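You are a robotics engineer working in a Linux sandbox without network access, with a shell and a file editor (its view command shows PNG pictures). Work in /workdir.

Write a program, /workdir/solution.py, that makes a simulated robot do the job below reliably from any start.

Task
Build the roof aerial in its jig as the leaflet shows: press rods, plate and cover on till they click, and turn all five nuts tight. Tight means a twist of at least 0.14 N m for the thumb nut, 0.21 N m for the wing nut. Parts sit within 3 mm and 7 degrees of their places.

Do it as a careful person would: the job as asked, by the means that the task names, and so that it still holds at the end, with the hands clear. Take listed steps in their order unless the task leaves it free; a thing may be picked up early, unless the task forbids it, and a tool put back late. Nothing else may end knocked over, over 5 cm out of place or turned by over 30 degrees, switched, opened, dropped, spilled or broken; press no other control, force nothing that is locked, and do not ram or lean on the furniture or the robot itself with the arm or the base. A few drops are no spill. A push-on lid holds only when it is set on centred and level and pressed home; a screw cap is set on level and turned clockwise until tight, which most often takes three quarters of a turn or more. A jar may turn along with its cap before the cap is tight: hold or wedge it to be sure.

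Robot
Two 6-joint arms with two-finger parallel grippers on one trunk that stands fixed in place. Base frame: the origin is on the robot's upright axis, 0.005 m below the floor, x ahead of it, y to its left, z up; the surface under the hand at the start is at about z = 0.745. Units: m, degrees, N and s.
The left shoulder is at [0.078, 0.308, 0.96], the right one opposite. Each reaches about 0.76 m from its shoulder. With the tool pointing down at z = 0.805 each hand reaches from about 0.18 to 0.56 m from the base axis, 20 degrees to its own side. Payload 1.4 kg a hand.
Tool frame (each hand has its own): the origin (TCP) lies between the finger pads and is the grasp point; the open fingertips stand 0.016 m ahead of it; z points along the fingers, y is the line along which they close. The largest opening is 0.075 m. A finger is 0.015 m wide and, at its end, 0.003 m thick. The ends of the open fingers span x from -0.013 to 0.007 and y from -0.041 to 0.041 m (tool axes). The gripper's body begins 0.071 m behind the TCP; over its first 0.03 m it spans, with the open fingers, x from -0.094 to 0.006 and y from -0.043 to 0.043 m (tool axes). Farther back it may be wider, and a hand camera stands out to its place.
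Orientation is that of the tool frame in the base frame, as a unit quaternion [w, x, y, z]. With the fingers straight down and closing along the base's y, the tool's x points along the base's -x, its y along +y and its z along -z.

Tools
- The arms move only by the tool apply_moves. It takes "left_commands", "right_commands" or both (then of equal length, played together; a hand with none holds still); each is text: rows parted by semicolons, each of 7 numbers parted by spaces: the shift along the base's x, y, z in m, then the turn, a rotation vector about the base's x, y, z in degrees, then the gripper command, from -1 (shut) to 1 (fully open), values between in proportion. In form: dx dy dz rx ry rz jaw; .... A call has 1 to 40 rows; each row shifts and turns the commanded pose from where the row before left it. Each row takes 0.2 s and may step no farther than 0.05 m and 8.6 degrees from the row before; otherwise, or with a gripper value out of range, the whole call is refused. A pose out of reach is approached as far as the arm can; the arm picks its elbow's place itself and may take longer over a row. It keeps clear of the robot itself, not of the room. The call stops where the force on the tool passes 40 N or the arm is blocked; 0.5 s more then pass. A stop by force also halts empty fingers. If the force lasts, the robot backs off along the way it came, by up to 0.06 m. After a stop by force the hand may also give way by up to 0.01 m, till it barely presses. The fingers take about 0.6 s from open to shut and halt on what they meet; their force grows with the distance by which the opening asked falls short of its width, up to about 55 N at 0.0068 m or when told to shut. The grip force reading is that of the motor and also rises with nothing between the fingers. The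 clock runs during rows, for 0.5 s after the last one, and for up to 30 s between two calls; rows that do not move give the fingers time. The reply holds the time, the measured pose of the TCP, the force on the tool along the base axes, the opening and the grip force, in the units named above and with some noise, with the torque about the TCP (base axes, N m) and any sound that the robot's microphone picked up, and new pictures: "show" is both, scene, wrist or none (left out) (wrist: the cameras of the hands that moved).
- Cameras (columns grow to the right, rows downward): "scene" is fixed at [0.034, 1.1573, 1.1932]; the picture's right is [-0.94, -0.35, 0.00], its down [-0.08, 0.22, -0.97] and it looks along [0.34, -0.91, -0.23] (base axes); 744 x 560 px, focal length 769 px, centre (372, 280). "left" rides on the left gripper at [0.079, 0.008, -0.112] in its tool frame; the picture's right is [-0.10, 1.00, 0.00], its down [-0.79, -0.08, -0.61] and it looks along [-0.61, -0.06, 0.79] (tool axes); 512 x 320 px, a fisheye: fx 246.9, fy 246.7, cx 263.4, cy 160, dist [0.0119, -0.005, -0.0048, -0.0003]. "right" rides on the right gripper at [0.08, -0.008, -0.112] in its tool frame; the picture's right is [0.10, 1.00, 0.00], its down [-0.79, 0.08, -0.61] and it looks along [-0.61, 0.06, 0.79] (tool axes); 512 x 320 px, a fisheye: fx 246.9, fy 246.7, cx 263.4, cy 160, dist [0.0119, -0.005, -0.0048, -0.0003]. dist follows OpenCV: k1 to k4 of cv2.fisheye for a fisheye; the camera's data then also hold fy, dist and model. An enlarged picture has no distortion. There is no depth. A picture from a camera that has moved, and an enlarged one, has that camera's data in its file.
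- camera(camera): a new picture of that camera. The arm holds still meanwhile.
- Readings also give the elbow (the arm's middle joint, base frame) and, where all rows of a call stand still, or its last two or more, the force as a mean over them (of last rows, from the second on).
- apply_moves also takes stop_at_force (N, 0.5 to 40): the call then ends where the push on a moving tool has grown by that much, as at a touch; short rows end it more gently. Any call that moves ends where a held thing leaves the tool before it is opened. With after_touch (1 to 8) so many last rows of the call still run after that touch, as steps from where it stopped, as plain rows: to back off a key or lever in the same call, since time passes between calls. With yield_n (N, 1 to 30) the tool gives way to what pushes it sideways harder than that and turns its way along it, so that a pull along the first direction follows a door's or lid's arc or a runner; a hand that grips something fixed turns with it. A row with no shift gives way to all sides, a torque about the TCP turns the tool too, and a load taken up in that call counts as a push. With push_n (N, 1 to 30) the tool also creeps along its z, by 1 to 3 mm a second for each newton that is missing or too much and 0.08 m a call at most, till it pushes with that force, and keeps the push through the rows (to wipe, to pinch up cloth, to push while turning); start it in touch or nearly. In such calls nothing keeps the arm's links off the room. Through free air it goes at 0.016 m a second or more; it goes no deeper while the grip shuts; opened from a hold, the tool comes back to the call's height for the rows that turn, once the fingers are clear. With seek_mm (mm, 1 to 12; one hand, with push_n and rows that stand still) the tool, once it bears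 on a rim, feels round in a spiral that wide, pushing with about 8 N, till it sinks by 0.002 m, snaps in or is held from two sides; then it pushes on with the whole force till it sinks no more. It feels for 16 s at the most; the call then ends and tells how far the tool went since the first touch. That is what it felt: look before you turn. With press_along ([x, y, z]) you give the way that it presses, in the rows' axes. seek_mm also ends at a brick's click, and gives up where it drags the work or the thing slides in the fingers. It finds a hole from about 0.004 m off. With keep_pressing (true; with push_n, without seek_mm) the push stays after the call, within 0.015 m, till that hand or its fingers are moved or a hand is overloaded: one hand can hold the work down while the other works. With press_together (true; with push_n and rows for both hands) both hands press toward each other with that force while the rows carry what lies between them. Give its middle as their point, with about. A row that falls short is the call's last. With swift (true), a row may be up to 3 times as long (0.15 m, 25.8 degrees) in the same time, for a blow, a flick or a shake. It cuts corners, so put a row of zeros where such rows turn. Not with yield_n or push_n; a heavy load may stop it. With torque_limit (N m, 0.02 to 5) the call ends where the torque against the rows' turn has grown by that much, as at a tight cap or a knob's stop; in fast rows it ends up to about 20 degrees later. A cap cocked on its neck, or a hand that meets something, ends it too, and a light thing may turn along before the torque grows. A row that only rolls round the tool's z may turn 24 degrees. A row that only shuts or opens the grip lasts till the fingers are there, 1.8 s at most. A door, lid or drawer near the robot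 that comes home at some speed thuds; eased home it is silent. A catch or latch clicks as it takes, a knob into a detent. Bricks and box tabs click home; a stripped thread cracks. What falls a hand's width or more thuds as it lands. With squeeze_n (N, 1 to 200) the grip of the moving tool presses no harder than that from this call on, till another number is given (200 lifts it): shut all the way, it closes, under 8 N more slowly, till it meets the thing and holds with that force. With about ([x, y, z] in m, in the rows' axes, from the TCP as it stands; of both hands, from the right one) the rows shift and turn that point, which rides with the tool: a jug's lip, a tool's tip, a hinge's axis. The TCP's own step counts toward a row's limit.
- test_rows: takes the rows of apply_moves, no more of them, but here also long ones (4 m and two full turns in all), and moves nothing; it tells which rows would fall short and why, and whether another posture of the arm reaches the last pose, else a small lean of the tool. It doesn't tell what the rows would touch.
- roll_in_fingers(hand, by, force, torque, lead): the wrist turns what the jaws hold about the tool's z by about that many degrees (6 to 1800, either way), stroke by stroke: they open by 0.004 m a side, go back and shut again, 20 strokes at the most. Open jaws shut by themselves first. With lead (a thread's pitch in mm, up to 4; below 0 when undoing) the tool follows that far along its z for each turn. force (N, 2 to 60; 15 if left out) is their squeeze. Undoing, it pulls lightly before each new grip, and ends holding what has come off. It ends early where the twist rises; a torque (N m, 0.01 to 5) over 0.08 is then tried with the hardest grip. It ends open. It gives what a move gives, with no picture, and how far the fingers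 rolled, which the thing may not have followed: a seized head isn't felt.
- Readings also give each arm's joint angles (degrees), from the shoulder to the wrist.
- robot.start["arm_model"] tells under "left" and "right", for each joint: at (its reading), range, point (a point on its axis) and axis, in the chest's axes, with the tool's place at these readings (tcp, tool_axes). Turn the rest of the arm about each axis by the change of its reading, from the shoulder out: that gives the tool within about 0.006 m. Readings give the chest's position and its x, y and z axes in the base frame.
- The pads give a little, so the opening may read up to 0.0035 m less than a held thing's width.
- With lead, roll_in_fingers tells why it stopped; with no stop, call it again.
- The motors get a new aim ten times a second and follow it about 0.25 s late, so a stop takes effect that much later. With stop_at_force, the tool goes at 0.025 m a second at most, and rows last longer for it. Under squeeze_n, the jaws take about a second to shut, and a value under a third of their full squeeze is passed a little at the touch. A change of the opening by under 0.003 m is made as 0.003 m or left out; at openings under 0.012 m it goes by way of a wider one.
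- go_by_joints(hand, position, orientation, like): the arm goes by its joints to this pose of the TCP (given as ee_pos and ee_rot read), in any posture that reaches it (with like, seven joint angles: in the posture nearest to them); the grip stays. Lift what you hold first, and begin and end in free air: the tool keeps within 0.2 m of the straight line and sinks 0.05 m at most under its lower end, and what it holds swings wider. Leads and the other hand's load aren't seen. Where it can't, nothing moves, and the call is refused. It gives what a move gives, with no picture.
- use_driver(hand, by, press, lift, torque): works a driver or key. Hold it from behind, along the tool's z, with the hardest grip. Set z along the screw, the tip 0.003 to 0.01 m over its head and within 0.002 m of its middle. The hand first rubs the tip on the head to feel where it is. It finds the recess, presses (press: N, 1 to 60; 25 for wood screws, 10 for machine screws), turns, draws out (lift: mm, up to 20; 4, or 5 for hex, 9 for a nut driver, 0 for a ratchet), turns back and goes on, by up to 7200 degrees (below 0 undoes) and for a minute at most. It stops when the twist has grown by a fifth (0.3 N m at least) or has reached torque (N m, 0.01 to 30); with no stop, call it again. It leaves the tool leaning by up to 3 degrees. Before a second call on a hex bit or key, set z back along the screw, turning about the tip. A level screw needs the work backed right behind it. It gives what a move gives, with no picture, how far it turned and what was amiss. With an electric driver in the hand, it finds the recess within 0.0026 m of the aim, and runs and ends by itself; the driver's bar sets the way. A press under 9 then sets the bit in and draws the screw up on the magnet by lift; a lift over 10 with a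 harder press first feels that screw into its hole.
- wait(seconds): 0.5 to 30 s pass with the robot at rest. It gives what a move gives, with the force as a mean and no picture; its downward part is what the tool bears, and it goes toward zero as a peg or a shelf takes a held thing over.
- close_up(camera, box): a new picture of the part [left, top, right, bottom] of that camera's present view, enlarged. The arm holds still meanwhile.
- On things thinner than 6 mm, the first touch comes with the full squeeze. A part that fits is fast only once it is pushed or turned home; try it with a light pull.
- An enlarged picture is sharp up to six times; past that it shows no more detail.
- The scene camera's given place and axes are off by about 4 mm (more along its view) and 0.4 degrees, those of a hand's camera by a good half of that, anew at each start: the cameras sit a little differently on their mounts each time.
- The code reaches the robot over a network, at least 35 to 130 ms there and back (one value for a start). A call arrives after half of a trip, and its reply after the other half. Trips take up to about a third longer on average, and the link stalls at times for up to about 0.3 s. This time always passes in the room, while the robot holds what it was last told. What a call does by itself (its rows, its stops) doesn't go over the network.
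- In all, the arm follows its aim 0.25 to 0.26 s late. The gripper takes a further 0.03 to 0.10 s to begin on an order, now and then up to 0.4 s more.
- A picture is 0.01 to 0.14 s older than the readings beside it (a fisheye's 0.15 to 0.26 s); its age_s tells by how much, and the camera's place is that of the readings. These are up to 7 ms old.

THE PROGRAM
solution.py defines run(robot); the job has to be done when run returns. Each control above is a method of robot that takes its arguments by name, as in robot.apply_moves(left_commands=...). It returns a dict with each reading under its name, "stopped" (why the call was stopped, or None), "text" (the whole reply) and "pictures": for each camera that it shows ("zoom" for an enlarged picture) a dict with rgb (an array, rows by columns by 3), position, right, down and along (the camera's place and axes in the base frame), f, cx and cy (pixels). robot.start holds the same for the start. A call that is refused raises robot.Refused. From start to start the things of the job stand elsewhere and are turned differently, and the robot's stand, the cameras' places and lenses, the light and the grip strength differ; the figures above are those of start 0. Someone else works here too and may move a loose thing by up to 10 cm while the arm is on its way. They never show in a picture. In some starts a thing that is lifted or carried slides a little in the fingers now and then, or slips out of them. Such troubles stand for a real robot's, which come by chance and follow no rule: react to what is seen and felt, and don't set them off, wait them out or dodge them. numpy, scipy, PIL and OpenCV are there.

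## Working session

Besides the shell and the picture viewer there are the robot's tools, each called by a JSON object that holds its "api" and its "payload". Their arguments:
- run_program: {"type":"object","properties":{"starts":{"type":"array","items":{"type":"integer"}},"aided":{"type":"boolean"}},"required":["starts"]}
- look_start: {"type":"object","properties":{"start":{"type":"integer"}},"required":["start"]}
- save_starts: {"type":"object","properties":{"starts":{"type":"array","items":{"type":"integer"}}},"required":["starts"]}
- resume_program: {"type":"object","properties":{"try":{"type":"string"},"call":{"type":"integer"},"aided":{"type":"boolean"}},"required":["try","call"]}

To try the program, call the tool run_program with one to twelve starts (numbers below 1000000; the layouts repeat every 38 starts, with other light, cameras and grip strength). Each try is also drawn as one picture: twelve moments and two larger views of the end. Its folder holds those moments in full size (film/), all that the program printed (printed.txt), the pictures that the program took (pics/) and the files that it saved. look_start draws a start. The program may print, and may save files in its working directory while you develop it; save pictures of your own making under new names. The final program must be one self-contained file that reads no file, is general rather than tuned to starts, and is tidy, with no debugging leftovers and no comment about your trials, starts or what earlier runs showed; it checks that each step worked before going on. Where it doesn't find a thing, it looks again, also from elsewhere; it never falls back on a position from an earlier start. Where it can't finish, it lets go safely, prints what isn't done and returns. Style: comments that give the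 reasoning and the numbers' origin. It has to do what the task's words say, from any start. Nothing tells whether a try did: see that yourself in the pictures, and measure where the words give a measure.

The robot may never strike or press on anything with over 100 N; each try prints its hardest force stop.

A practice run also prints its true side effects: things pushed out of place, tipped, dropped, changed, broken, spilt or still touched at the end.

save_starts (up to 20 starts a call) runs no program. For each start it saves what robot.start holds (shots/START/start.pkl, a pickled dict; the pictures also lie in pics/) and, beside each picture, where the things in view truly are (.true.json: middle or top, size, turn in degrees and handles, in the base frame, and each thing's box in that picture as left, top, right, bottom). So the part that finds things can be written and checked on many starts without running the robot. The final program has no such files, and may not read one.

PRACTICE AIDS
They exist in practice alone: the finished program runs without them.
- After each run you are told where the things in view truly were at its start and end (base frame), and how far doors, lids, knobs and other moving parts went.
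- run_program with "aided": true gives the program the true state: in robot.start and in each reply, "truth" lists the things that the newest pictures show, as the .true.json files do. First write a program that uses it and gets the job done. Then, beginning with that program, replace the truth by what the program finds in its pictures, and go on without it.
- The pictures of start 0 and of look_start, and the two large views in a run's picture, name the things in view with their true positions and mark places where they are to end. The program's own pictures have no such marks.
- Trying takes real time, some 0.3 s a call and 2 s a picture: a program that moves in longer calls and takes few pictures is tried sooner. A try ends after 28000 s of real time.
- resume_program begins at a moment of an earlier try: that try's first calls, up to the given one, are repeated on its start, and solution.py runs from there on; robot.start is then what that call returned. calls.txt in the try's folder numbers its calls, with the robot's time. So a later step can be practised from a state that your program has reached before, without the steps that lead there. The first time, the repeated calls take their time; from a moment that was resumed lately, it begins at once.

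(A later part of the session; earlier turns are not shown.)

```bash
cd /workdir; ls; ls dev dev/src; wc -l dev/src/*; cat dev/src/10_geom.py dev/src/20_shape.py
```

```text
dev
pics
runs
shots
solution.py
start0
dev:
D.json
D2.json
__pycache__
a.png
build.py
c10.txt
cal1.py
cal2.py
cal3.py
cal4.py
cal5.py
devtools.py
k1.py
k2.py
lay.py
lay2.py
lay3.py
leaf.py
lib0.py
m.png
meas.py
meas2.py
mont.py
off.py
pm.py
sfm1.py
sfm2.py
src
t1.py
t2.py
t3.py
t4.py
tplan.py

dev/src:
10_geom.py
20_shape.py
25_parts.py
30_view.py
40_belief.py
50_arm.py
55_kinds.py
60_sight.py
65_bench.py
70_plan.py
   88 dev/src/10_geom.py
  148 dev/src/20_shape.py
  138 dev/src/25_parts.py
  123 dev/src/30_view.py
   92 dev/src/40_belief.py
  275 dev/src/50_arm.py
   89 dev/src/55_kinds.py
  111 dev/src/60_sight.py
  222 dev/src/65_bench.py
  145 dev/src/70_plan.py
 1431 total
import copy
import functools
import itertools
import re
from collections import namedtuple

import cv2
import numpy as np
from scipy.spatial import ConvexHull, KDTree
from scipy.spatial.transform import Rotation

# ----------------------------------------------------------------------------
# Poses: 4 x 4 matrices. Lengths are in mm and angles in degrees throughout;
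# only the calls to the robot are in metres.
# ----------------------------------------------------------------------------

X, Y, Z = np.eye(3)
RAD = np.pi / 180
norm = np.linalg.norm


def unit(v):
    return v / (norm(v, axis=-1, keepdims=True) + 1e-12)


def shift(x=0.0, y=0.0, z=0.0):
    T = np.eye(4)
    T[:3, 3] = x, y, z
    return T


def turn(rotvec):
    T = np.eye(4)
    T[:3, :3] = cv2.Rodrigues(np.asarray(rotvec, float) * RAD)[0]
    return T


def turn_about(point, rotvec):
    return shift(*point) @ turn(rotvec) @ shift(*-np.asarray(point))


def rotvec(T):
    return Rotation.from_matrix(T[:3, :3]).as_rotvec() / RAD


def inv(T):
    out = np.eye(4)
    out[:3, :3] = T[:3, :3].T
    out[:3, 3] = -T[:3, :3].T @ T[:3, 3]
    return out


def nudge(six):
    """The pose for a small shift (first three numbers) and turn (last three)."""
    T = turn(six[3:])
    T[:3, 3] = six[:3]
    return T


def as_six(T):
    return np.r_[T[:3, 3], rotvec(T)]


def carry(T):
    """The 6 x 6 matrix A with T @ nudge(v) = nudge(A @ v) @ T for small v."""
    R = T[:3, :3]
    x, y, z = T[:3, 3] * RAD
    A = np.zeros((6, 6))
    A[:3, :3] = A[3:, 3:] = R
    A[:3, 3:] = np.array([[0, -z, y], [z, 0, -x], [-y, x, 0]]) @ R
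    return A


def at(T, points):
    return np.asarray(points) @ T[:3, :3].T + T[:3, 3]


def angle(a, b):
    return np.arccos(np.clip(unit(a) @ unit(b), -1, 1)) / RAD


def bearing(v):
    return np.arctan2(v[1], v[0]) / RAD


def wrap(a, period=360):
    return (a + period / 2) % period - period / 2


# ----------------------------------------------------------------------------
# Shapes: unions of convex solids, whose edges are looked for in the pictures.
# ----------------------------------------------------------------------------

class Solid:
    """The convex hull of some points.

    bevel is the radius by which its edges are rounded off. weight tells how far
    its edges are trusted in a picture: bare metal mirrors the mat at its rim.
    """

    def __init__(self, points, bevel=0.0, weight=1.0):
        self.points = np.array(points, float)
        self.bevel, self.weight = bevel, weight
        self.hull = ConvexHull(self.points)
        self.planes = np.unique(self.hull.equations.round(5), axis=0)

    def edges(self):
        """Yields (one end, other end, one face's normal, other face's normal)."""
        hull = self.hull
        for i, neighbours in enumerate(hull.neighbors):
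            for k, j in enumerate(neighbours):
                n0, n1 = hull.equations[[i, j], :3]
                if i < j and n0 @ n1 < 0.9999:
                    a, b = self.points[np.delete(hull.simplices[i], k)]
                    yield a, b, n0, n1

    def surface(self, spacing):
        """Points strewn over the faces."""
        random = np.random.default_rng(0)
        faces = self.points[self.hull.simplices]
        areas = norm(np.cross(faces[:, 1] - faces[:, 0], faces[:, 2] - faces[:, 0]), axis=1) / 2
        faces = random.choice(faces, int(areas.sum() / spacing ** 2) + 1, p=areas / areas.sum())
        return np.einsum("nk,nkp->np", random.dirichlet(np.ones(3), len(faces)), faces)


def thinned(points, spacing):
    return points[np.unique((points / spacing).round(), axis=0, return_index=True)[1]]


def box(x, y, z, **look):
    """Each side is given as (from, to), or as a half width about zero."""
    spans = [(-s, s) if np.isscalar(s) else s for s in (x, y, z)]
    return Solid(list(itertools.product(*spans)), **look)


def circle(axis, count):
    u = unit(np.cross(axis, X if abs(axis[0]) < 0.9 else Y))
    a = np.arange(count)[:, None] * 2 * np.pi / count
    return np.cos(a) * u + np.sin(a) * np.cross(axis, u)


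def tube(a, b, radius, end_radius=None, **look):
    a, b = np.array(a, float), np.array(b, float)
    rim = circle(unit(b - a), 28 if radius > 8 else 16)
    return Solid(np.r_[a + rim * radius, b + rim * (end_radius or radius)], **look)


def hole(centre, radius, chamfer=0.0, axis=Z, weight=2.0):
    """Edge samples of a hole's mouth, in the row format of Shape.samples."""
    rows = []
    for out in circle(axis, 20):
        slope = unit(axis - out)
        rims = [(radius + chamfer, 0, axis, slope)]
        if chamfer:
            rims.append((radius, chamfer, slope, slope))
        for r, depth, n0, n1 in rims:
            p = centre + out * r
            rows.append([*(p - axis * depth), *np.cross(axis, out), *n0, *n1,
                         *(p + axis * 0.3), 0, weight * r * np.pi / 10 / len(rims), HOLE])
    return rows


CREASE, ROUND, HOLE = range(3)


class Shape:
    """Solids and holes, with points sampled along their edges.

    A sample's row: point, tangent, the two faces' normals, the point from which
    the line of sight is tested, bevel, weight (mm of trusted edge), kind.
    """

    def __init__(self, solids, holes=(), spacing=1.5):
        self.solids = solids
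        faces = max(len(s.planes) for s in solids)
        self.planes = np.array([np.resize(s.planes, (faces, 4)) for s in solids])
        self.boxes = np.array([[s.points.min(0), s.points.max(0)] for s in solids])
        self.corners = np.concatenate([s.points for s in solids])
        self.middle = (self.corners.min(0) + self.corners.max(0)) / 2
        self.radius = norm(self.corners - self.middle, axis=1).max()
        rows = []
        for solid in solids:
            for a, b, n0, n1 in solid.edges():
                length = norm(b - a)
                count = max(1, round(length / spacing / max(1, length / 30) ** 0.4))
                for t in (np.arange(count) + 0.5) / count:
                    p = a + (b - a) * t
                    rows.append([*p, *(b - a) / length, *n0, *n1, *p, solid.bevel,
                                 solid.weight * min(length / count, spacing * 1.5),
                                 ROUND if n0 @ n1 > 0.9 else CREASE])
        rows = np.array(rows)
        self.cloud = thinned(np.concatenate([rows[:, :3], *(s.surface(spacing) for s in solids)]), 2 * spacing)
        # Where two solids meet flush there is no edge to be seen.
        p, n0, n1 = rows[:, :3], rows[:, 6:9], rows[:, 9:12]
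        covered = (self.distance(p + 0.2 * (n0 - n1)) < 0) | (self.distance(p - 0.2 * (n0 - n1)) < 0)
        rows = rows[(~covered | (rows[:, 17] == ROUND)) & (rows[:, 16] > 0)]
        self.samples = np.vstack([rows, *holes])

    def distance(self, points):
        """How far each point is outside (a lower bound); negative inside."""
        heights = self.planes[:, :, :3] @ points.T + self.planes[:, :, 3:]
        return heights.max(1).min(0)

    def hides(self, points, eye, margin=-0.1, count=None):
        """Which points' lines of sight pass through the (first count) solids, grown by margin."""
        sight = eye - points + 1e-9
        hidden = np.zeros(len(points), bool)
        for planes, (low, high) in zip(self.planes[:count], self.boxes):
            a, b = (low - margin - points) / sight, (high + margin - points) / sight
            near = np.minimum(a, b).max(1).clip(0) < np.maximum(a, b).min(1).clip(None, 1)
            near = np.flatnonzero(near & ~hidden)
            if len(near):
                rate = sight[near] @ planes[:, :3].T + 1e-12
                t = (margin - planes[:, 3] - points[near] @ planes[:, :3].T) / rate
                hidden[near] = (np.where(rate < 0, t, 0).max(1).clip(0)
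                                < np.where(rate > 0, t, 1).min(1).clip(None, 1))
        return hidden

    def outline(self, eye):
        """The edge samples seen from eye: points, tangents and weights."""
        s = self.samples
        sight = unit(eye - s[:, :3])
        f0, f1 = (sight * s[:, 6:9]).sum(1), (sight * s[:, 9:12]).sum(1)
        rim = (f0 > 0) != (f1 > 0)
        keep = np.flatnonzero(rim | (f0 > 0) & (s[:, 17] != ROUND))
        keep = keep[~self.hides(s[keep, 12:15], eye)]
        s, sight, rim = s[keep], sight[keep], rim[keep]
        # A rounded edge shows inside the sharp corner: where the line of sight
        # grazes it on the rim, and along its middle elsewhere.
        both = s[:, 6:9] + s[:, 9:12]
        across = unit(np.cross(s[:, 3:6], sight))
        across *= np.sign((across * both).sum(1, keepdims=True))
        inward = both / (1 + (s[:, 6:9] * s[:, 9:12]).sum(1, keepdims=True))
        points = s[:, :3] + s[:, 15:16] * (np.where(rim[:, None], across, unit(both)) - inward)
        return points, s[:, 3:6], s[:, 16] * np.where(rim | (s[:, 17] == HOLE), 1, 0.6)
```

```bash
cd /workdir; cat dev/src/25_parts.py dev/src/30_view.py
```

```text
# ----------------------------------------------------------------------------
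# The kit. Sizes are measured from close pictures of the parts. A part's origin
# is the middle of its underside. The world's axes are the jig's: x across the
# boom and away from the robot, y along it to the left, z up from the mat.
# ----------------------------------------------------------------------------

SIDES = (-1, 1)
BOOM_TOP = 46
ROD_HOLES = [279.6 - 38 * k for k in range(7)]
PLATE_HOLE = -4.1
SHORT_STUD = -142.1
LONG_STUDS = (-194.1, -262.1)
MAT = np.array([175, 455])  # the mat reaches at least this far from the jig's middle

# The leaflet's steps. seat is the part's place, entry how far above that it first
# meets a stud or the boom, and finish what makes it fast.
Step = namedtuple("Step", "kind seat entry finish")


def step(kind, x, y, height, yaw, entry, finish=None):
    return Step(kind, shift(x, y, BOOM_TOP + height) @ turn(Z * yaw), entry, finish)


STEPS = [
    *(step(size + " rod", 0, y, -12, 90, 12, "press")
      for size, y in zip(["short"] * 2 + ["medium"] * 3 + ["long"] * 2, ROD_HOLES)),
    step("plate", 0, PLATE_HOLE, -12, 90, 12, "press"),
    step("dipole", 0, PLATE_HOLE - 23.5, 5, -90, 17),
    step("balun", 0, PLATE_HOLE, 8, 90, 14),
    *(step("thumb nut", x, PLATE_HOLE, 11, 0, 11, "screw") for x in (21, -21)),
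    step("cover", 0, PLATE_HOLE, 5, 90, 22, "press"),
    step("reflector", 0, SHORT_STUD + 22.2, -11.5, -90, 19),
    step("washer", 0, SHORT_STUD, 4, 0, 15),
    step("wing nut", 0, SHORT_STUD, 8, 0, 11, "screw"),
    step("saddle", 0, np.mean(LONG_STUDS), 0, 90, 28),
    step("strap", 0, np.mean(LONG_STUDS), 14, 90, 14),
    *(step("wing nut", 0, y, 17, 0, 11, "screw") for y in LONG_STUDS),
]


def stud(x, y, bottom, top, radius):
    return [tube((x, y, bottom), (x, y, top - 1), radius, weight=0.5),
            tube((x, y, top - 1), (x, y, top), radius, radius - 0.8, weight=0.7)]


def jig_shape():
    top = BOOM_TOP
    solids = [box(9, (-277.7, 288.6), (28, top)),
              box(9, (-57.2, -43.2), (top, top + 5), bevel=0.5),
              *stud(0, SHORT_STUD, top, top + 19, 3)]
    for y in LONG_STUDS:
        solids += stud(0, y, top, top + 28, 3)
    for cap in ((-281.7, -277.7), (288.6, 292.6)):
        solids.append(box(9, cap, (28, top + 0.3), bevel=0.5))
    # The boom has half a millimetre of play in the wooden stops and cradles.
    for stop in ((-293, -282), (293.3, 304.3)):
        solids.append(box(16, stop, (0, 40), bevel=0.3, weight=0.3))
    for y in (222.4, -142.2):
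        solids.append(box(9.5, (y - 7, y + 7), (0, 28), weight=0.3))
        solids += [box((9.5 * s, 24 * s), (y - 7, y + 7), (0, 42), bevel=0.3, weight=0.3) for s in SIDES]
    return Shape(solids, [hole((0, y, top), 3) for y in ROD_HOLES + [PLATE_HOLE]], spacing=2)


def rod_shape(half):
    solids = [box(8, 13.8, (12, 26), bevel=1), tube((0, 0, 6), (0, 0, 12), 2.5, weight=0.3),
              tube((0, 8 - half, 19.5), (0, half - 8, 19.5), 4, weight=0.15)]
    for s in SIDES:
        solids += [box(8, (9.3 * s, 13.8 * s), (0, 12), bevel=0.5),
                   tube((0, (half - 7.7) * s, 19.5), (0, half * s, 19.5), 4.2, bevel=0.5)]
    return Shape(solids)


def plate_shape():
    solids = [box(25, 46, (12, 17), bevel=0.7)]
    for s in SIDES:
        solids += [box((18.8 * s, 21.2 * s), 42, (17, 22.4), bevel=0.7, weight=0.4),
                   box(20, (9.3 * s, 13.8 * s), (0, 12), weight=0),
                   *stud(0, 21 * s, 17, 34, 2.5)]
    return Shape(solids)


def dipole_shape():
    solids = [tube((23, -103, 6.5), (23, 103, 6.5), 3.5, weight=0.2)]
    for s in SIDES:
        bend = [(23.2 * np.cos(a), (103 + 23.2 * np.sin(a)) * s, 6.5) for a in np.linspace(0, np.pi, 7)]
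        path = bend + [(-23.5, 38 * s, 6.5)]
        solids += [tube(a, b, 3.5, weight=0.2) for a, b in zip(path, path[1:])]
        solids.append(box((-31.7, -15.3), (12 * s, 40 * s), (0, 3)))
    return Shape(solids, [hole((-23.5, 21 * s, 3), 3) for s in SIDES])


def balun_shape():
    return Shape([box(12, 31, (0, 3)), box(8, 5.7, (3, 14), bevel=2, weight=0.3)],
                 [hole((0, 21 * s, 3), 3) for s in SIDES])


def thumb_nut_shape():
    return Shape([tube((0, 0, 0), (0, 0, 7), 7.4), tube((0, 0, 7), (0, 0, 16), 11.2, bevel=0.7)],
                 [hole((0, 0, 16), 2.5)], spacing=1)


def cover_shape():
    return Shape([box(25, 46, (0, 30), bevel=0.7)])


def reflector_shape():
    solids = [box((-34.3, 35.8), 13.9, (11.5, 15.3)), box((-28.3, -16.3), 8.5, (15.3, 111.5), bevel=0.7)]
    solids += [box((-34.3, -4.1), (9.3 * s, 13.9 * s), (0, 11.5), weight=0.3) for s in SIDES]
    solids += [tube((-22.4, -135, z), (-22.4, 135, z), 2.5, weight=0.3) for z in (36.4, 70.5, 104.6)]
    return Shape(solids, [hole((22.2, 0, 15.3), 3.6)])


def washer_shape():
    return Shape([tube((0, 0, 0), (0, 0, 4), 11.6)], [hole((0, 0, 4), 3.3)], spacing=1)


def wing_nut_shape():
    wing = [(5, 0.7), (16.3, 9.3), (16.3, 19), (11, 19), (5, 8.3)]
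    solids = [Solid([(x * s, y, z) for x, z in wing for y in (-1.5, 1.5)]) for s in SIDES]
    return Shape(solids + [tube((0, 0, 0), (0, 0, 9.3), 6.7)],
                 [hole((0, 0, 9.3), 3.1, weight=1), hole((0, 0, 0), 3.1, axis=-Z, weight=1)], spacing=1)


def mirrored_profile(points):
    return [Solid([(x * s, y, z) for x, z in points for y in (-12, 12)]) for s in SIDES]


def saddle_shape():
    return Shape(mirrored_profile([(0, 0), (0, 3.5), (14, 13.7), (46, 13.7), (46, 0)]),
                 [hole((34 * s, 0, 13.7), 3.5) for s in SIDES])


def strap_shape():
    return Shape(mirrored_profile([(0, 14.5), (0, 17.5), (15.2, 3), (15.2, 0)])
                 + mirrored_profile([(15.2, 0), (15.2, 3), (46, 3), (46, 0)]),
                 [hole((34 * s, 0, 3), 3.5) for s in SIDES])



# ----------------------------------------------------------------------------
# Pictures
# ----------------------------------------------------------------------------

class Lens:
    """Between points in a camera's axes and pixels (their centres at whole numbers)."""

    def __init__(self, picture):
        self.f = np.array([picture["f"], picture.get("fy", picture["f"])])
        self.centre = np.array([picture["cx"], picture["cy"]]) - 0.5
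        self.size = np.array(picture["rgb"].shape[1::-1])
        self.fisheye = np.r_[picture["dist"][::-1], 1] if picture.get("model") == "fisheye" else None

    def pixels(self, points):
        if self.fisheye is None:
            return points[..., :2] / points[..., 2:].clip(1e-3) * self.f + self.centre
        theta = np.arctan2(norm(points[..., :2], axis=-1, keepdims=True), points[..., 2:])
        return unit(points[..., :2]) * theta * np.polyval(self.fisheye, theta ** 2) * self.f + self.centre

    def rays(self, pixels):
        flat = (pixels - self.centre) / self.f
        if self.fisheye is None:
            return unit(np.concatenate([flat, np.ones_like(flat[..., :1])], -1))
        theta = bent = norm(flat, axis=-1, keepdims=True)
        for _ in range(4):
            theta = bent / np.polyval(self.fisheye, theta ** 2)
        return np.concatenate([unit(flat) * np.sin(theta), np.cos(theta)], -1)

    def shows(self, points, border=3):
        uv = self.pixels(points)
        # The fisheye's picture ends in a black rim about 60 degrees off its axis.
        ahead = unit(points)[..., 2] > np.cos(57 * RAD)
        return ahead & (uv > border).all(-1) & (uv < self.size - 1 - border).all(-1)


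def sample(image, uv):
    """The image's values at pixel positions (a two-dimensional array of them)."""
    return cv2.remap(image, uv.astype(np.float32), None, cv2.INTER_LINEAR,
                     borderMode=cv2.BORDER_REPLICATE)


class Picture(Lens):
    """A picture with its colour gradients."""

    DIRECTIONS = 12

    def __init__(self, picture):
        super().__init__(picture)
        self.rgb = np.asarray(picture["rgb"], np.float32)
        # On a log scale an edge is as strong in the shade as in the light.
        self.log = np.log(self.rgb + 25)
        self.dx, self.dy, self.grain = self.gradients(cv2.GaussianBlur(self.log, (0, 0), 0.9))
        self.edge_maps = {}

    @staticmethod
    def gradients(image):
        dx = cv2.Scharr(image, -1, 1, 0, scale=1 / 32)
        dy = cv2.Scharr(image, -1, 0, 1, scale=1 / 32)
        return dx, dy, max(float(np.median(norm(dx[::3, ::3], axis=2))), 0.004)

    @staticmethod
    def edginess(across, along, grain):
        """From 0 to 1: how clearly squared gradients show an edge of one direction."""
        return across / (across + (5 * grain) ** 2) * (across / (across + along + 1e-12)) ** 3

    def edges_near(self, uv, normals, reach):
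        """The clearest edges across each sample: their offsets (px) and clearness."""
        steps = np.arange(-reach, reach + 1)
        tangents = normals[:, ::-1] * [-1, 1]
        line = uv[:, None] + steps[:, None] * normals[:, None]
        dx, dy = (sum(sample(g, line + k * tangents[:, None]) for k in (-1.5, 0, 1.5)) / 3
                  for g in (self.dx, self.dy))
        nx, ny = normals.T[:, :, None, None]
        across, along = ((dx * nx + dy * ny) ** 2).sum(2), ((dy * nx - dx * ny) ** 2).sum(2)
        size = np.sqrt(across)
        before, here, after = size[:, :-2], size[:, 1:-1], size[:, 2:]
        clear = self.edginess(across, along, self.grain)[:, 1:-1] * ((here >= before) & (here > after))
        offsets = steps[1:-1] + (0.5 * (after - before) / (2 * here - before - after).clip(1e-9)).clip(-1, 1)
        best = np.argsort(-clear, 1)[:, :6]
        return np.take_along_axis(offsets, best, 1), np.take_along_axis(clear, best, 1)

    def edge_map(self, step):
        """Per direction, how near an edge each block of step x step pixels is."""
        if step not in self.edge_maps:
            fine = max(1, step // 2)
            small = cv2.resize(self.log, None, fx=1 / fine, fy=1 / fine, interpolation=cv2.INTER_AREA)
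            dx, dy, grain = self.gradients(cv2.GaussianBlur(small, (0, 0), 0.7))
            xx, xy, yy = (dx * dx).sum(2), (dx * dy).sum(2), (dy * dy).sum(2)
            maps = []
            for a in np.arange(self.DIRECTIONS) * np.pi / self.DIRECTIONS:
                c, s = float(np.cos(a)), float(np.sin(a))
                across = c * c * xx + 2 * c * s * xy + s * s * yy
                m = cv2.dilate(self.edginess(across, xx + yy - across, 1.5 * grain), np.ones((3, 3)))
                m = cv2.resize(m, None, fx=fine / step, fy=fine / step, interpolation=cv2.INTER_AREA)
                # Taking off part of the local mean keeps clutter from matching everything.
                maps.append(m - 0.5 * cv2.blur(m, (11, 11)))
            self.edge_maps[step] = np.array(maps)
        return self.edge_maps[step]

    def shift_scores(self, uv, normals, weights, step, reach):
        """How well the samples meet edges when shifted by up to reach blocks."""
        maps = np.pad(self.edge_map(step), ((0, 0), (2 * reach + 2,) * 2, (2 * reach + 2,) * 2))
        windows = np.lib.stride_tricks.sliding_window_view(maps, (2 * reach + 1,) * 2, (1, 2))
        direction = np.round(np.arctan2(normals[:, 1], normals[:, 0]) / np.pi * self.DIRECTIONS)
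        cell = (np.floor((uv + 0.5) / step) + reach + 2).astype(int)
        cell = cell.clip(0, np.array(windows.shape[2:0:-1]) - 1)
        picked = windows[direction.astype(int) % self.DIRECTIONS, cell[:, 1], cell[:, 0]]
        return np.tensordot(weights.astype(np.float32), picked, 1)

    def trace(self, T, points, tangents):
        """Edge samples of a shape at pose T (camera axes), as the picture shows them.

        Returns their pixels, their normals, and by how many pixels each moves along
        its normal when the shape is nudged in its own axes.
        """
        seen = at(T, points)
        uv = self.pixels(seen)
        slope = np.stack([self.pixels(seen + 0.01 * axis) - uv for axis in T[:3, :3].T], 1) * 100
        normals = unit(np.einsum("nk,nkp->np", tangents, slope))[:, ::-1] * [-1, 1]
        by_shift = np.einsum("np,nkp->nk", normals, slope)
        return uv, normals, np.c_[by_shift, np.cross(points, by_shift) * RAD]
```

```bash
cd /workdir; cat dev/src/40_belief.py dev/src/50_arm.py
```

```text
# ----------------------------------------------------------------------------
# One Kalman filter holds all that is known only roughly: where the jig and the
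# parts are, and by how much each arm and its camera differ from their readings.
# ----------------------------------------------------------------------------

class Estimate:
    """A pose T, and how it is nudged when the filter's unknowns change (J)."""

    __array_ufunc__ = None

    def __init__(self, T, J):
        self.T, self.J = T, J

    def __matmul__(self, other):
        if isinstance(other, Estimate):
            return Estimate(self.T @ other.T, carry(inv(other.T)) @ self.J + other.J)
        return Estimate(self.T @ other, carry(inv(other)) @ self.J)

    def __rmatmul__(self, other):
        return Estimate(other @ self.T, self.J)

    def inverse(self):
        return Estimate(inv(self.T), -carry(self.T) @ self.J)


class Unknown:
    """A pose or six numbers, with their rows in the filter."""

    def __init__(self, belief, value, spread):
        self.belief = belief
        self.rows = slice(6 * len(belief.unknowns), 6 * len(belief.unknowns) + 6)
        self.J = np.eye(len(belief.P))[self.rows]
        belief.unknowns.append(self)
        self.reset(value, spread)

    def estimate(self):
        return Estimate(self.value, self.J)

    def reset(self, value, spread):
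        """Starts afresh from a value, or from an Estimate with all its ties."""
        P = self.belief.P
        self.value, J = (value.T, value.J) if isinstance(value, Estimate) else (value, 0 * self.J)
        P[self.rows] = J @ P
        P[:, self.rows] = P @ J.T
        self.loosen(spread)

    def loosen(self, spread):
        self.belief.P[self.rows, self.rows] += covariance(spread)

    def fade(self, keep, spread):
        """Lets a small pose forget its past, at a steady overall spread."""
        self.reset(Estimate(nudge(keep * as_six(self.value)), keep * self.J),
                   covariance(spread) * (1 - keep ** 2))


def covariance(spread, axes=None):
    """From six standard deviations, given in the axes of a pose if need be."""
    C = np.diag(np.square(spread, dtype=float)) if np.ndim(spread) == 1 else spread
    return C if axes is None else carry(axes) @ C @ carry(axes).T


def about(mm, degrees):
    return np.repeat([mm, degrees], 3)


class Belief:
    def __init__(self, size):
        self.P = np.zeros((6 * size, 6 * size))
        self.unknowns = []

    def spread(self, estimate):
        return estimate.J @ self.P @ estimate.J.T

    def surprise(self, estimate, measured, noise):
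        """By how many standard deviations a measured pose differs."""
        miss = as_six(inv(estimate.T) @ measured)
        return np.sqrt(miss @ np.linalg.solve(self.spread(estimate) + noise, miss))

    def update(self, predict, measured, noise):
        """Takes in a measured pose; in rounds, as the first errors are some degrees."""
        total = np.zeros(len(self.P))
        for _ in range(3):
            estimate = predict()
            gain = self.P @ estimate.J.T @ np.linalg.inv(self.spread(estimate) + noise)
            step = gain @ (as_six(inv(estimate.T) @ measured) + estimate.J @ total) - total
            total += step
            for u in self.unknowns:
                u.value = u.value @ nudge(step[u.rows]) if u.value.ndim == 2 else u.value + step[u.rows]
        self.P -= gain @ (estimate.J @ self.P)
        self.P[:] = (self.P + self.P.T) / 2


# ----------------------------------------------------------------------------
# The arms
# ----------------------------------------------------------------------------

# Each joint's place on the link before it and its axis, from robot.start["arm_model"].
LINKS = [((0, 0, 0), Z), ((20, 0, 0), Y), ((0, 0, 264), Y),
         ((-60, 0, 245), Y), ((0, 0, 74), -X), ((0, 0, 0), -Z)]
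WRIST_TO_TCP = np.array([44, 0, 166.3])
# The joints' ranges less a little; the elbow is straight at 13.8 degrees.
LOWEST = np.array([-140, -85, 17, -87, -87, -117])
HIGHEST = np.array([140, 115, 160, 87, 87, 117])
# N m for each degree by which a joint is kept from its aim, from pressing on the mat.
STIFFNESS = np.array([80, 80, 80, 10, 10, 10]) * RAD
# The play by which a link trails its motor, and the links' masses (link, kg, place);
# both from fitting the camera's true poses to the readings.
BACKLASH = np.array([0.155, 0.05, 0.05, 0.05, 0.05, 0.05])
MASSES = [(1, 1.3, (0, 0, 130)), (2, 0.9, (-50, 0, 120)), (3, 0.45, (0, 0, 55)),
          (4, 0.36, (0, 0, 0)), (5, 0.7, (0, 0, 70))]
# What that fit leaves unexplained at the tool.
SLACK = about(0.4, 0.08)

WIDEST = 75
FINGERTIP = 16


def finger_piece(*sections):
    return Solid([(x, y, z) for z, back, thick in sections for x in (back, 6.5) for y in (0, thick)])


# The finger on the tool's +y side when shut: a blade that grows to a wide root.
FINGER = Shape([finger_piece((16, -5, 2.4), (0, -18, 5), (-12, -29, 7)),
                finger_piece((-12, -29, 7), (-42, -61, 16.5), (-55, -75, 20.5), (-68, -75, 20.5)),
                finger_piece((-42, -61, 16.5), (-53, -94.5, 20), (-68, -94.5, 20))], spacing=8)
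# The gripper's body, the wrist, the camera's stalk and the camera.
PALM = Shape([box((-94.5, 6.5), 43, (-88, -63)), tube((-44, 0, -88), (-44, 0, -195), 31),
              box((-20, 80), 13, (-129, -115)), box((71, 105), 22, (-139, -105))], spacing=8)


def links(q):
    """The poses of the six links and of the tool, from the shoulder."""
    poses = [np.eye(4)]
    for (place, axis), a in zip(LINKS, q):
        poses.append(poses[-1] @ shift(*place) @ turn(axis * a))
    return poses[1:] + [poses[-1] @ shift(*WRIST_TO_TCP)]


def jacobian(q):
    """The tool's nudge, in its own axes, for one degree of each joint."""
    *poses, tool = links(q)
    return np.array([carry(inv(tool) @ T)[:, 3:] @ axis for T, (_, axis) in zip(poses, LINKS)]).T


def gravity(q):
    """The torque (N m) that the arm's weight puts on each joint."""
    poses = np.array(links(q)[:6])
    axes = np.einsum("nij,nj->ni", poses[:, :3, :3], [axis for _, axis in LINKS])
    torque = np.zeros(6)
    for k, kg, place in MASSES:
        lever = (at(poses[k], place) - poses[:, :3, 3]) / 1000
        torque[:k + 1] += 9.8 * kg * (lever[:, 0] * axes[:, 1] - lever[:, 1] * axes[:, 0])[:k + 1]
    return torque


def joint_angles(T):
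    """The angles for one or many tool poses; out of reach, the elbow comes out straight."""
    R = T[..., :3, :3]
    wrist = T[..., :3, 3] - R @ WRIST_TO_TCP
    q0 = np.arctan2(wrist[..., 1], wrist[..., 0])
    c, s = np.cos(q0)[..., None], np.sin(q0)[..., None]
    out, side = c * R[..., 0, :] + s * R[..., 1, :], c * R[..., 1, :] - s * R[..., 0, :]
    q4 = np.arcsin(side[..., 2].clip(-1, 1))
    q5 = np.arctan2(-side[..., 0], side[..., 1])
    pitch = (np.arctan2(out[..., 2], R[..., 2, 2]) + 1) % (2 * np.pi) - 1
    r = np.hypot(wrist[..., 0], wrist[..., 1]) - 20 - 74 * np.sin(pitch)
    z = wrist[..., 2] - 74 * np.cos(pitch)
    upper, fore = 264, np.hypot(245, 60)
    bend = np.arccos(((r * r + z * z - upper ** 2 - fore ** 2) / (2 * upper * fore)).clip(-1, 1))
    q1 = np.arctan2(r, z) - np.arctan2(fore * np.sin(bend), upper + fore * np.cos(bend))
    q2 = bend + np.arctan2(60, 245)
    return np.stack([q0, q1, q2, pitch - q1 - q2, q4, q5], -1) / RAD


def rotation_of(columns):
    u, _, vt = np.linalg.svd(np.array(columns).T)
    T = np.eye(4)
    T[:3, :3] = u @ vt
    return T


def eased(count):
    """Fractions of a way, closer together at both ends so that the soft arm doesn't swing."""
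    steps = np.minimum(np.minimum(np.arange(count) + 1, count - np.arange(count) - 0.3), 2)
    return np.cumsum(steps) / steps.sum()


class Arm:
    """One arm: where its tool truly is, and moves to true poses in the world."""

    def __init__(self, robot, side, belief, jig):
        self.robot, self.side, self.jig = robot, side, jig
        self.sign = s = 1 if side == "left" else -1
        self.shoulder = shift(60, 300 * s, 960)
        # The camera's given pose on the tool, to more digits than the data sheet has.
        place = (80.44, 8.36, -111.5) if s > 0 else (78.65, -8.27, -112.97)
        self.given_mount = shift(*place) @ rotation_of(
            [(-0.0975 * s, 0.9952, 0), (-0.7871, -0.0771 * s, -0.612), (-0.6091, -0.0597 * s, 0.7909)])
        # The readings are off by how the arm is bolted on, by each joint's zero and
        # by how far its gears give under load (degrees for each N m).
        self.root = Unknown(belief, self.shoulder, about(4, 0.7))
        self.zero = Unknown(belief, np.zeros(6), [0.8, 0.8, 0.8, 2.5, 2.5, 2.5])
        self.give = Unknown(belief, np.array([0, 0.06, 0.06, 0.65, 0.65, 0]), [0, 0.03, 0.03, 0.3, 0.3, 0])
        self.mount = Unknown(belief, self.given_mount, about(2, 0.3))
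        self.slack = Unknown(belief, np.eye(4), SLACK)
        self.held = None
        self.heard = []
        self.opening = WIDEST
        self.travel = np.zeros(6)  # which way each joint went last, from -1 to 1
        self.trim = np.zeros(6)
        self.read(robot.start)
        self.goal = self.q
        self.aim = self.shoulder @ links(self.q)[-1]
        self.adrift = False

    def read(self, reply):
        w, x, y, z = reply[self.side + "_ee_rot"]
        T = shift(*np.multiply(reply[self.side + "_ee_pos"], 1000))
        T[:3, :3] = Rotation.from_quat([x, y, z, w]).as_matrix()
        self.q = joint_angles(inv(self.shoulder) @ T)
        self.gap = reply[self.side + "_finger_gap"] * 1000
        self.reply = reply

    def sag(self, q):
        return self.zero.value + self.give.value * gravity(q) - BACKLASH * self.travel

    def stand(self):
        return inv(self.jig.value) @ self.root.value

    def tool(self):
        true = self.q + self.sag(self.q)
        by_joint = self.zero.J + gravity(self.q)[:, None] * self.give.J
        reach = Estimate(links(true)[-1], jacobian(true) @ by_joint)
        return self.jig.estimate().inverse() @ self.root.estimate() @ reach @ self.slack.estimate()

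    def camera(self):
        return self.tool() @ self.mount.estimate()

    def pose(self, q=None):
        q = self.q if q is None else q
        return self.stand() @ links(q + self.sag(q))[-1] @ self.slack.value

    def rough_angles(self, T):
        return joint_angles(inv(self.stand()) @ T) - self.zero.value

    def angles(self, T):
        true = joint_angles(inv(self.stand()) @ T @ inv(self.slack.value))
        return true - self.sag(true - self.zero.value)

    def send(self, aims, **options):
        """Plays one row for each set of joint angles; tells whether all of them ran."""
        rows = []
        for q in aims:
            T = self.aim if q is None else self.shoulder @ links(q.clip(LOWEST, HIGHEST))[-1]
            step, spin = (T[:3, 3] - self.aim[:3, 3]) / 1000, rotvec(T @ inv(self.aim))
            parts = int(max(norm(step) / 0.049, norm(spin) / 8.5)) + 1
            row = [*step / parts, *spin / parts, 2 * self.opening / WIDEST - 1]
            rows += [" ".join(f"{v:.6f}" for v in row)] * parts
            self.aim = T
        for first in range(0, len(rows), 40):
            commands = {self.side + "_commands": ";".join(rows[first:first + 40])}
            if not self.take(self.robot.apply_moves(**commands, **options)):
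                return False
        return True

    def take(self, reply):
        before = links(self.q)[-1]
        self.read(reply)
        moved = as_six(inv(before) @ links(self.q)[-1])
        self.slack.fade(0.98 * np.exp(-norm(moved[:3]) / 150 - norm(moved[3:]) / 40), SLACK)
        self.heard += re.findall(r"click|crack|thud", reply["text"])
        if reply["stopped"] or "out of reach" in reply["text"]:
            # The commanded pose is now known only roughly.
            self.goal, self.aim, self.adrift = self.q, self.shoulder @ links(self.q)[-1], True
            return False
        return True

    def follow(self, goals, load=None, **options):
        """Goes through joint angles, aiming ahead by what friction holds back.

        load is a force and torque (N, N m, tool axes) to bear on whatever is touched.
        """
        aims = []
        for k, goal in enumerate(goals):
            self.travel = (self.travel + (goal - self.goal) / 0.7).clip(-1, 1)
            self.goal = goal
            # The joints' dead bands, from their readings at rest; they grow with the load.
            band = np.array([0.25, 0.27, 0.27, 0.33, 0.37, 0.45]) + 0.065 * abs(gravity(goal))
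            aims.append(goal + band * self.travel + self.trim)
            if load is not None:
                aims[-1] += (load[k] / about(1000 * RAD, 1)) @ jacobian(goal) / STIFFNESS
        return self.send(aims, **options)

    def glide(self, *poses, pace=12, **options):
        """Goes in straight lines through poses, by about pace mm a row."""
        goals, start = [], self.pose(self.goal)
        for T in poses:
            way = as_six(inv(start) @ T)
            count = max(norm(way[:3]) / pace, norm(way[3:]) / 7)
            goals += [self.angles(start @ nudge(way * t)) for t in eased(int(count * 1.3) + 1)]
            start = T
        return self.follow(goals, **options)

    def swing(self, *stops):
        """Goes quickly through free air, by way of joint angles."""
        goals, start = [], self.goal
        for stop in stops:
            way = jacobian((start + stop) / 2) @ (stop - start)
            count = max(norm(way[:3]) / 42, norm(way[3:]) / 7.8)
            goals += [start + (stop - start) * t for t in eased(int(count + 2.2))]
            start = stop
        self.trim *= 0
        return self.follow(goals)

    def correct(self, gain=0.7, level=False):
        """Trims the next aim by part of the present miss; if level, not in height."""
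        T = self.pose(self.goal)
        if level:
            T[2, 3] = self.pose()[2, 3]
        self.trim = (self.trim + gain * (self.angles(T) - self.q)).clip(-3, 3)

    def settle(self, T, sideways, upright, tries=6):
        """Closes in on a pose till the fingertips miss it by no more than these mm."""
        for _ in range(tries):
            miss = at(self.pose(), Z * FINGERTIP) - at(T, Z * FINGERTIP)
            if norm(miss[:2]) < sideways and abs(miss[2]) < upright:
                break
            self.correct()
            self.glide(T)

    def regain(self):
        """Sets the commanded pose outright after a call that was cut short; in free air only."""
        if self.adrift:
            x, y, z, w = Rotation.from_matrix(self.aim[:3, :3]).as_quat()
            try:
                self.adrift = not self.take(self.robot.go_by_joints(
                    hand=self.side, position=list(self.aim[:3, 3] / 1000), orientation=[w, x, y, z],
                    like=self.reply[self.side + "_joint angles"]))
            except self.robot.Refused:
                pass

    def jaws(self, opening, **options):
        self.opening = float(np.clip(opening, 0, WIDEST))
        self.send([None], **options)

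    def snap(self, frame=None):
        """A picture from the hand camera, enlarged to a frame if one is given."""
        if frame is None:
            data = self.robot.camera(camera=self.side)["pictures"][self.side]
        else:
            data = self.robot.close_up(camera=self.side, box=[int(v) for v in frame])["pictures"]["zoom"]
        # The camera's data hold the tool's reading to one more digit than a move's reply.
        given = shift(*np.multiply(data["position"], 1000)) @ rotation_of(
            [data["right"], data["down"], data["along"]])
        self.q = joint_angles(inv(self.shoulder) @ given @ inv(self.given_mount))
        return Picture(data)

    def hides(self, points, margin=2.5):
        """Which points, in the camera's axes, lie behind the gripper."""
        points, eye = at(self.mount.value, points), self.mount.value[:3, 3]
        hidden = PALM.hides(points, eye, margin, 1)
        for s in SIDES:
            mirror, apart = np.array([1, s, 1]), Y * self.gap / 2
            hidden |= FINGER.hides(points * mirror - apart, eye * mirror - apart, margin)
        return hidden
```

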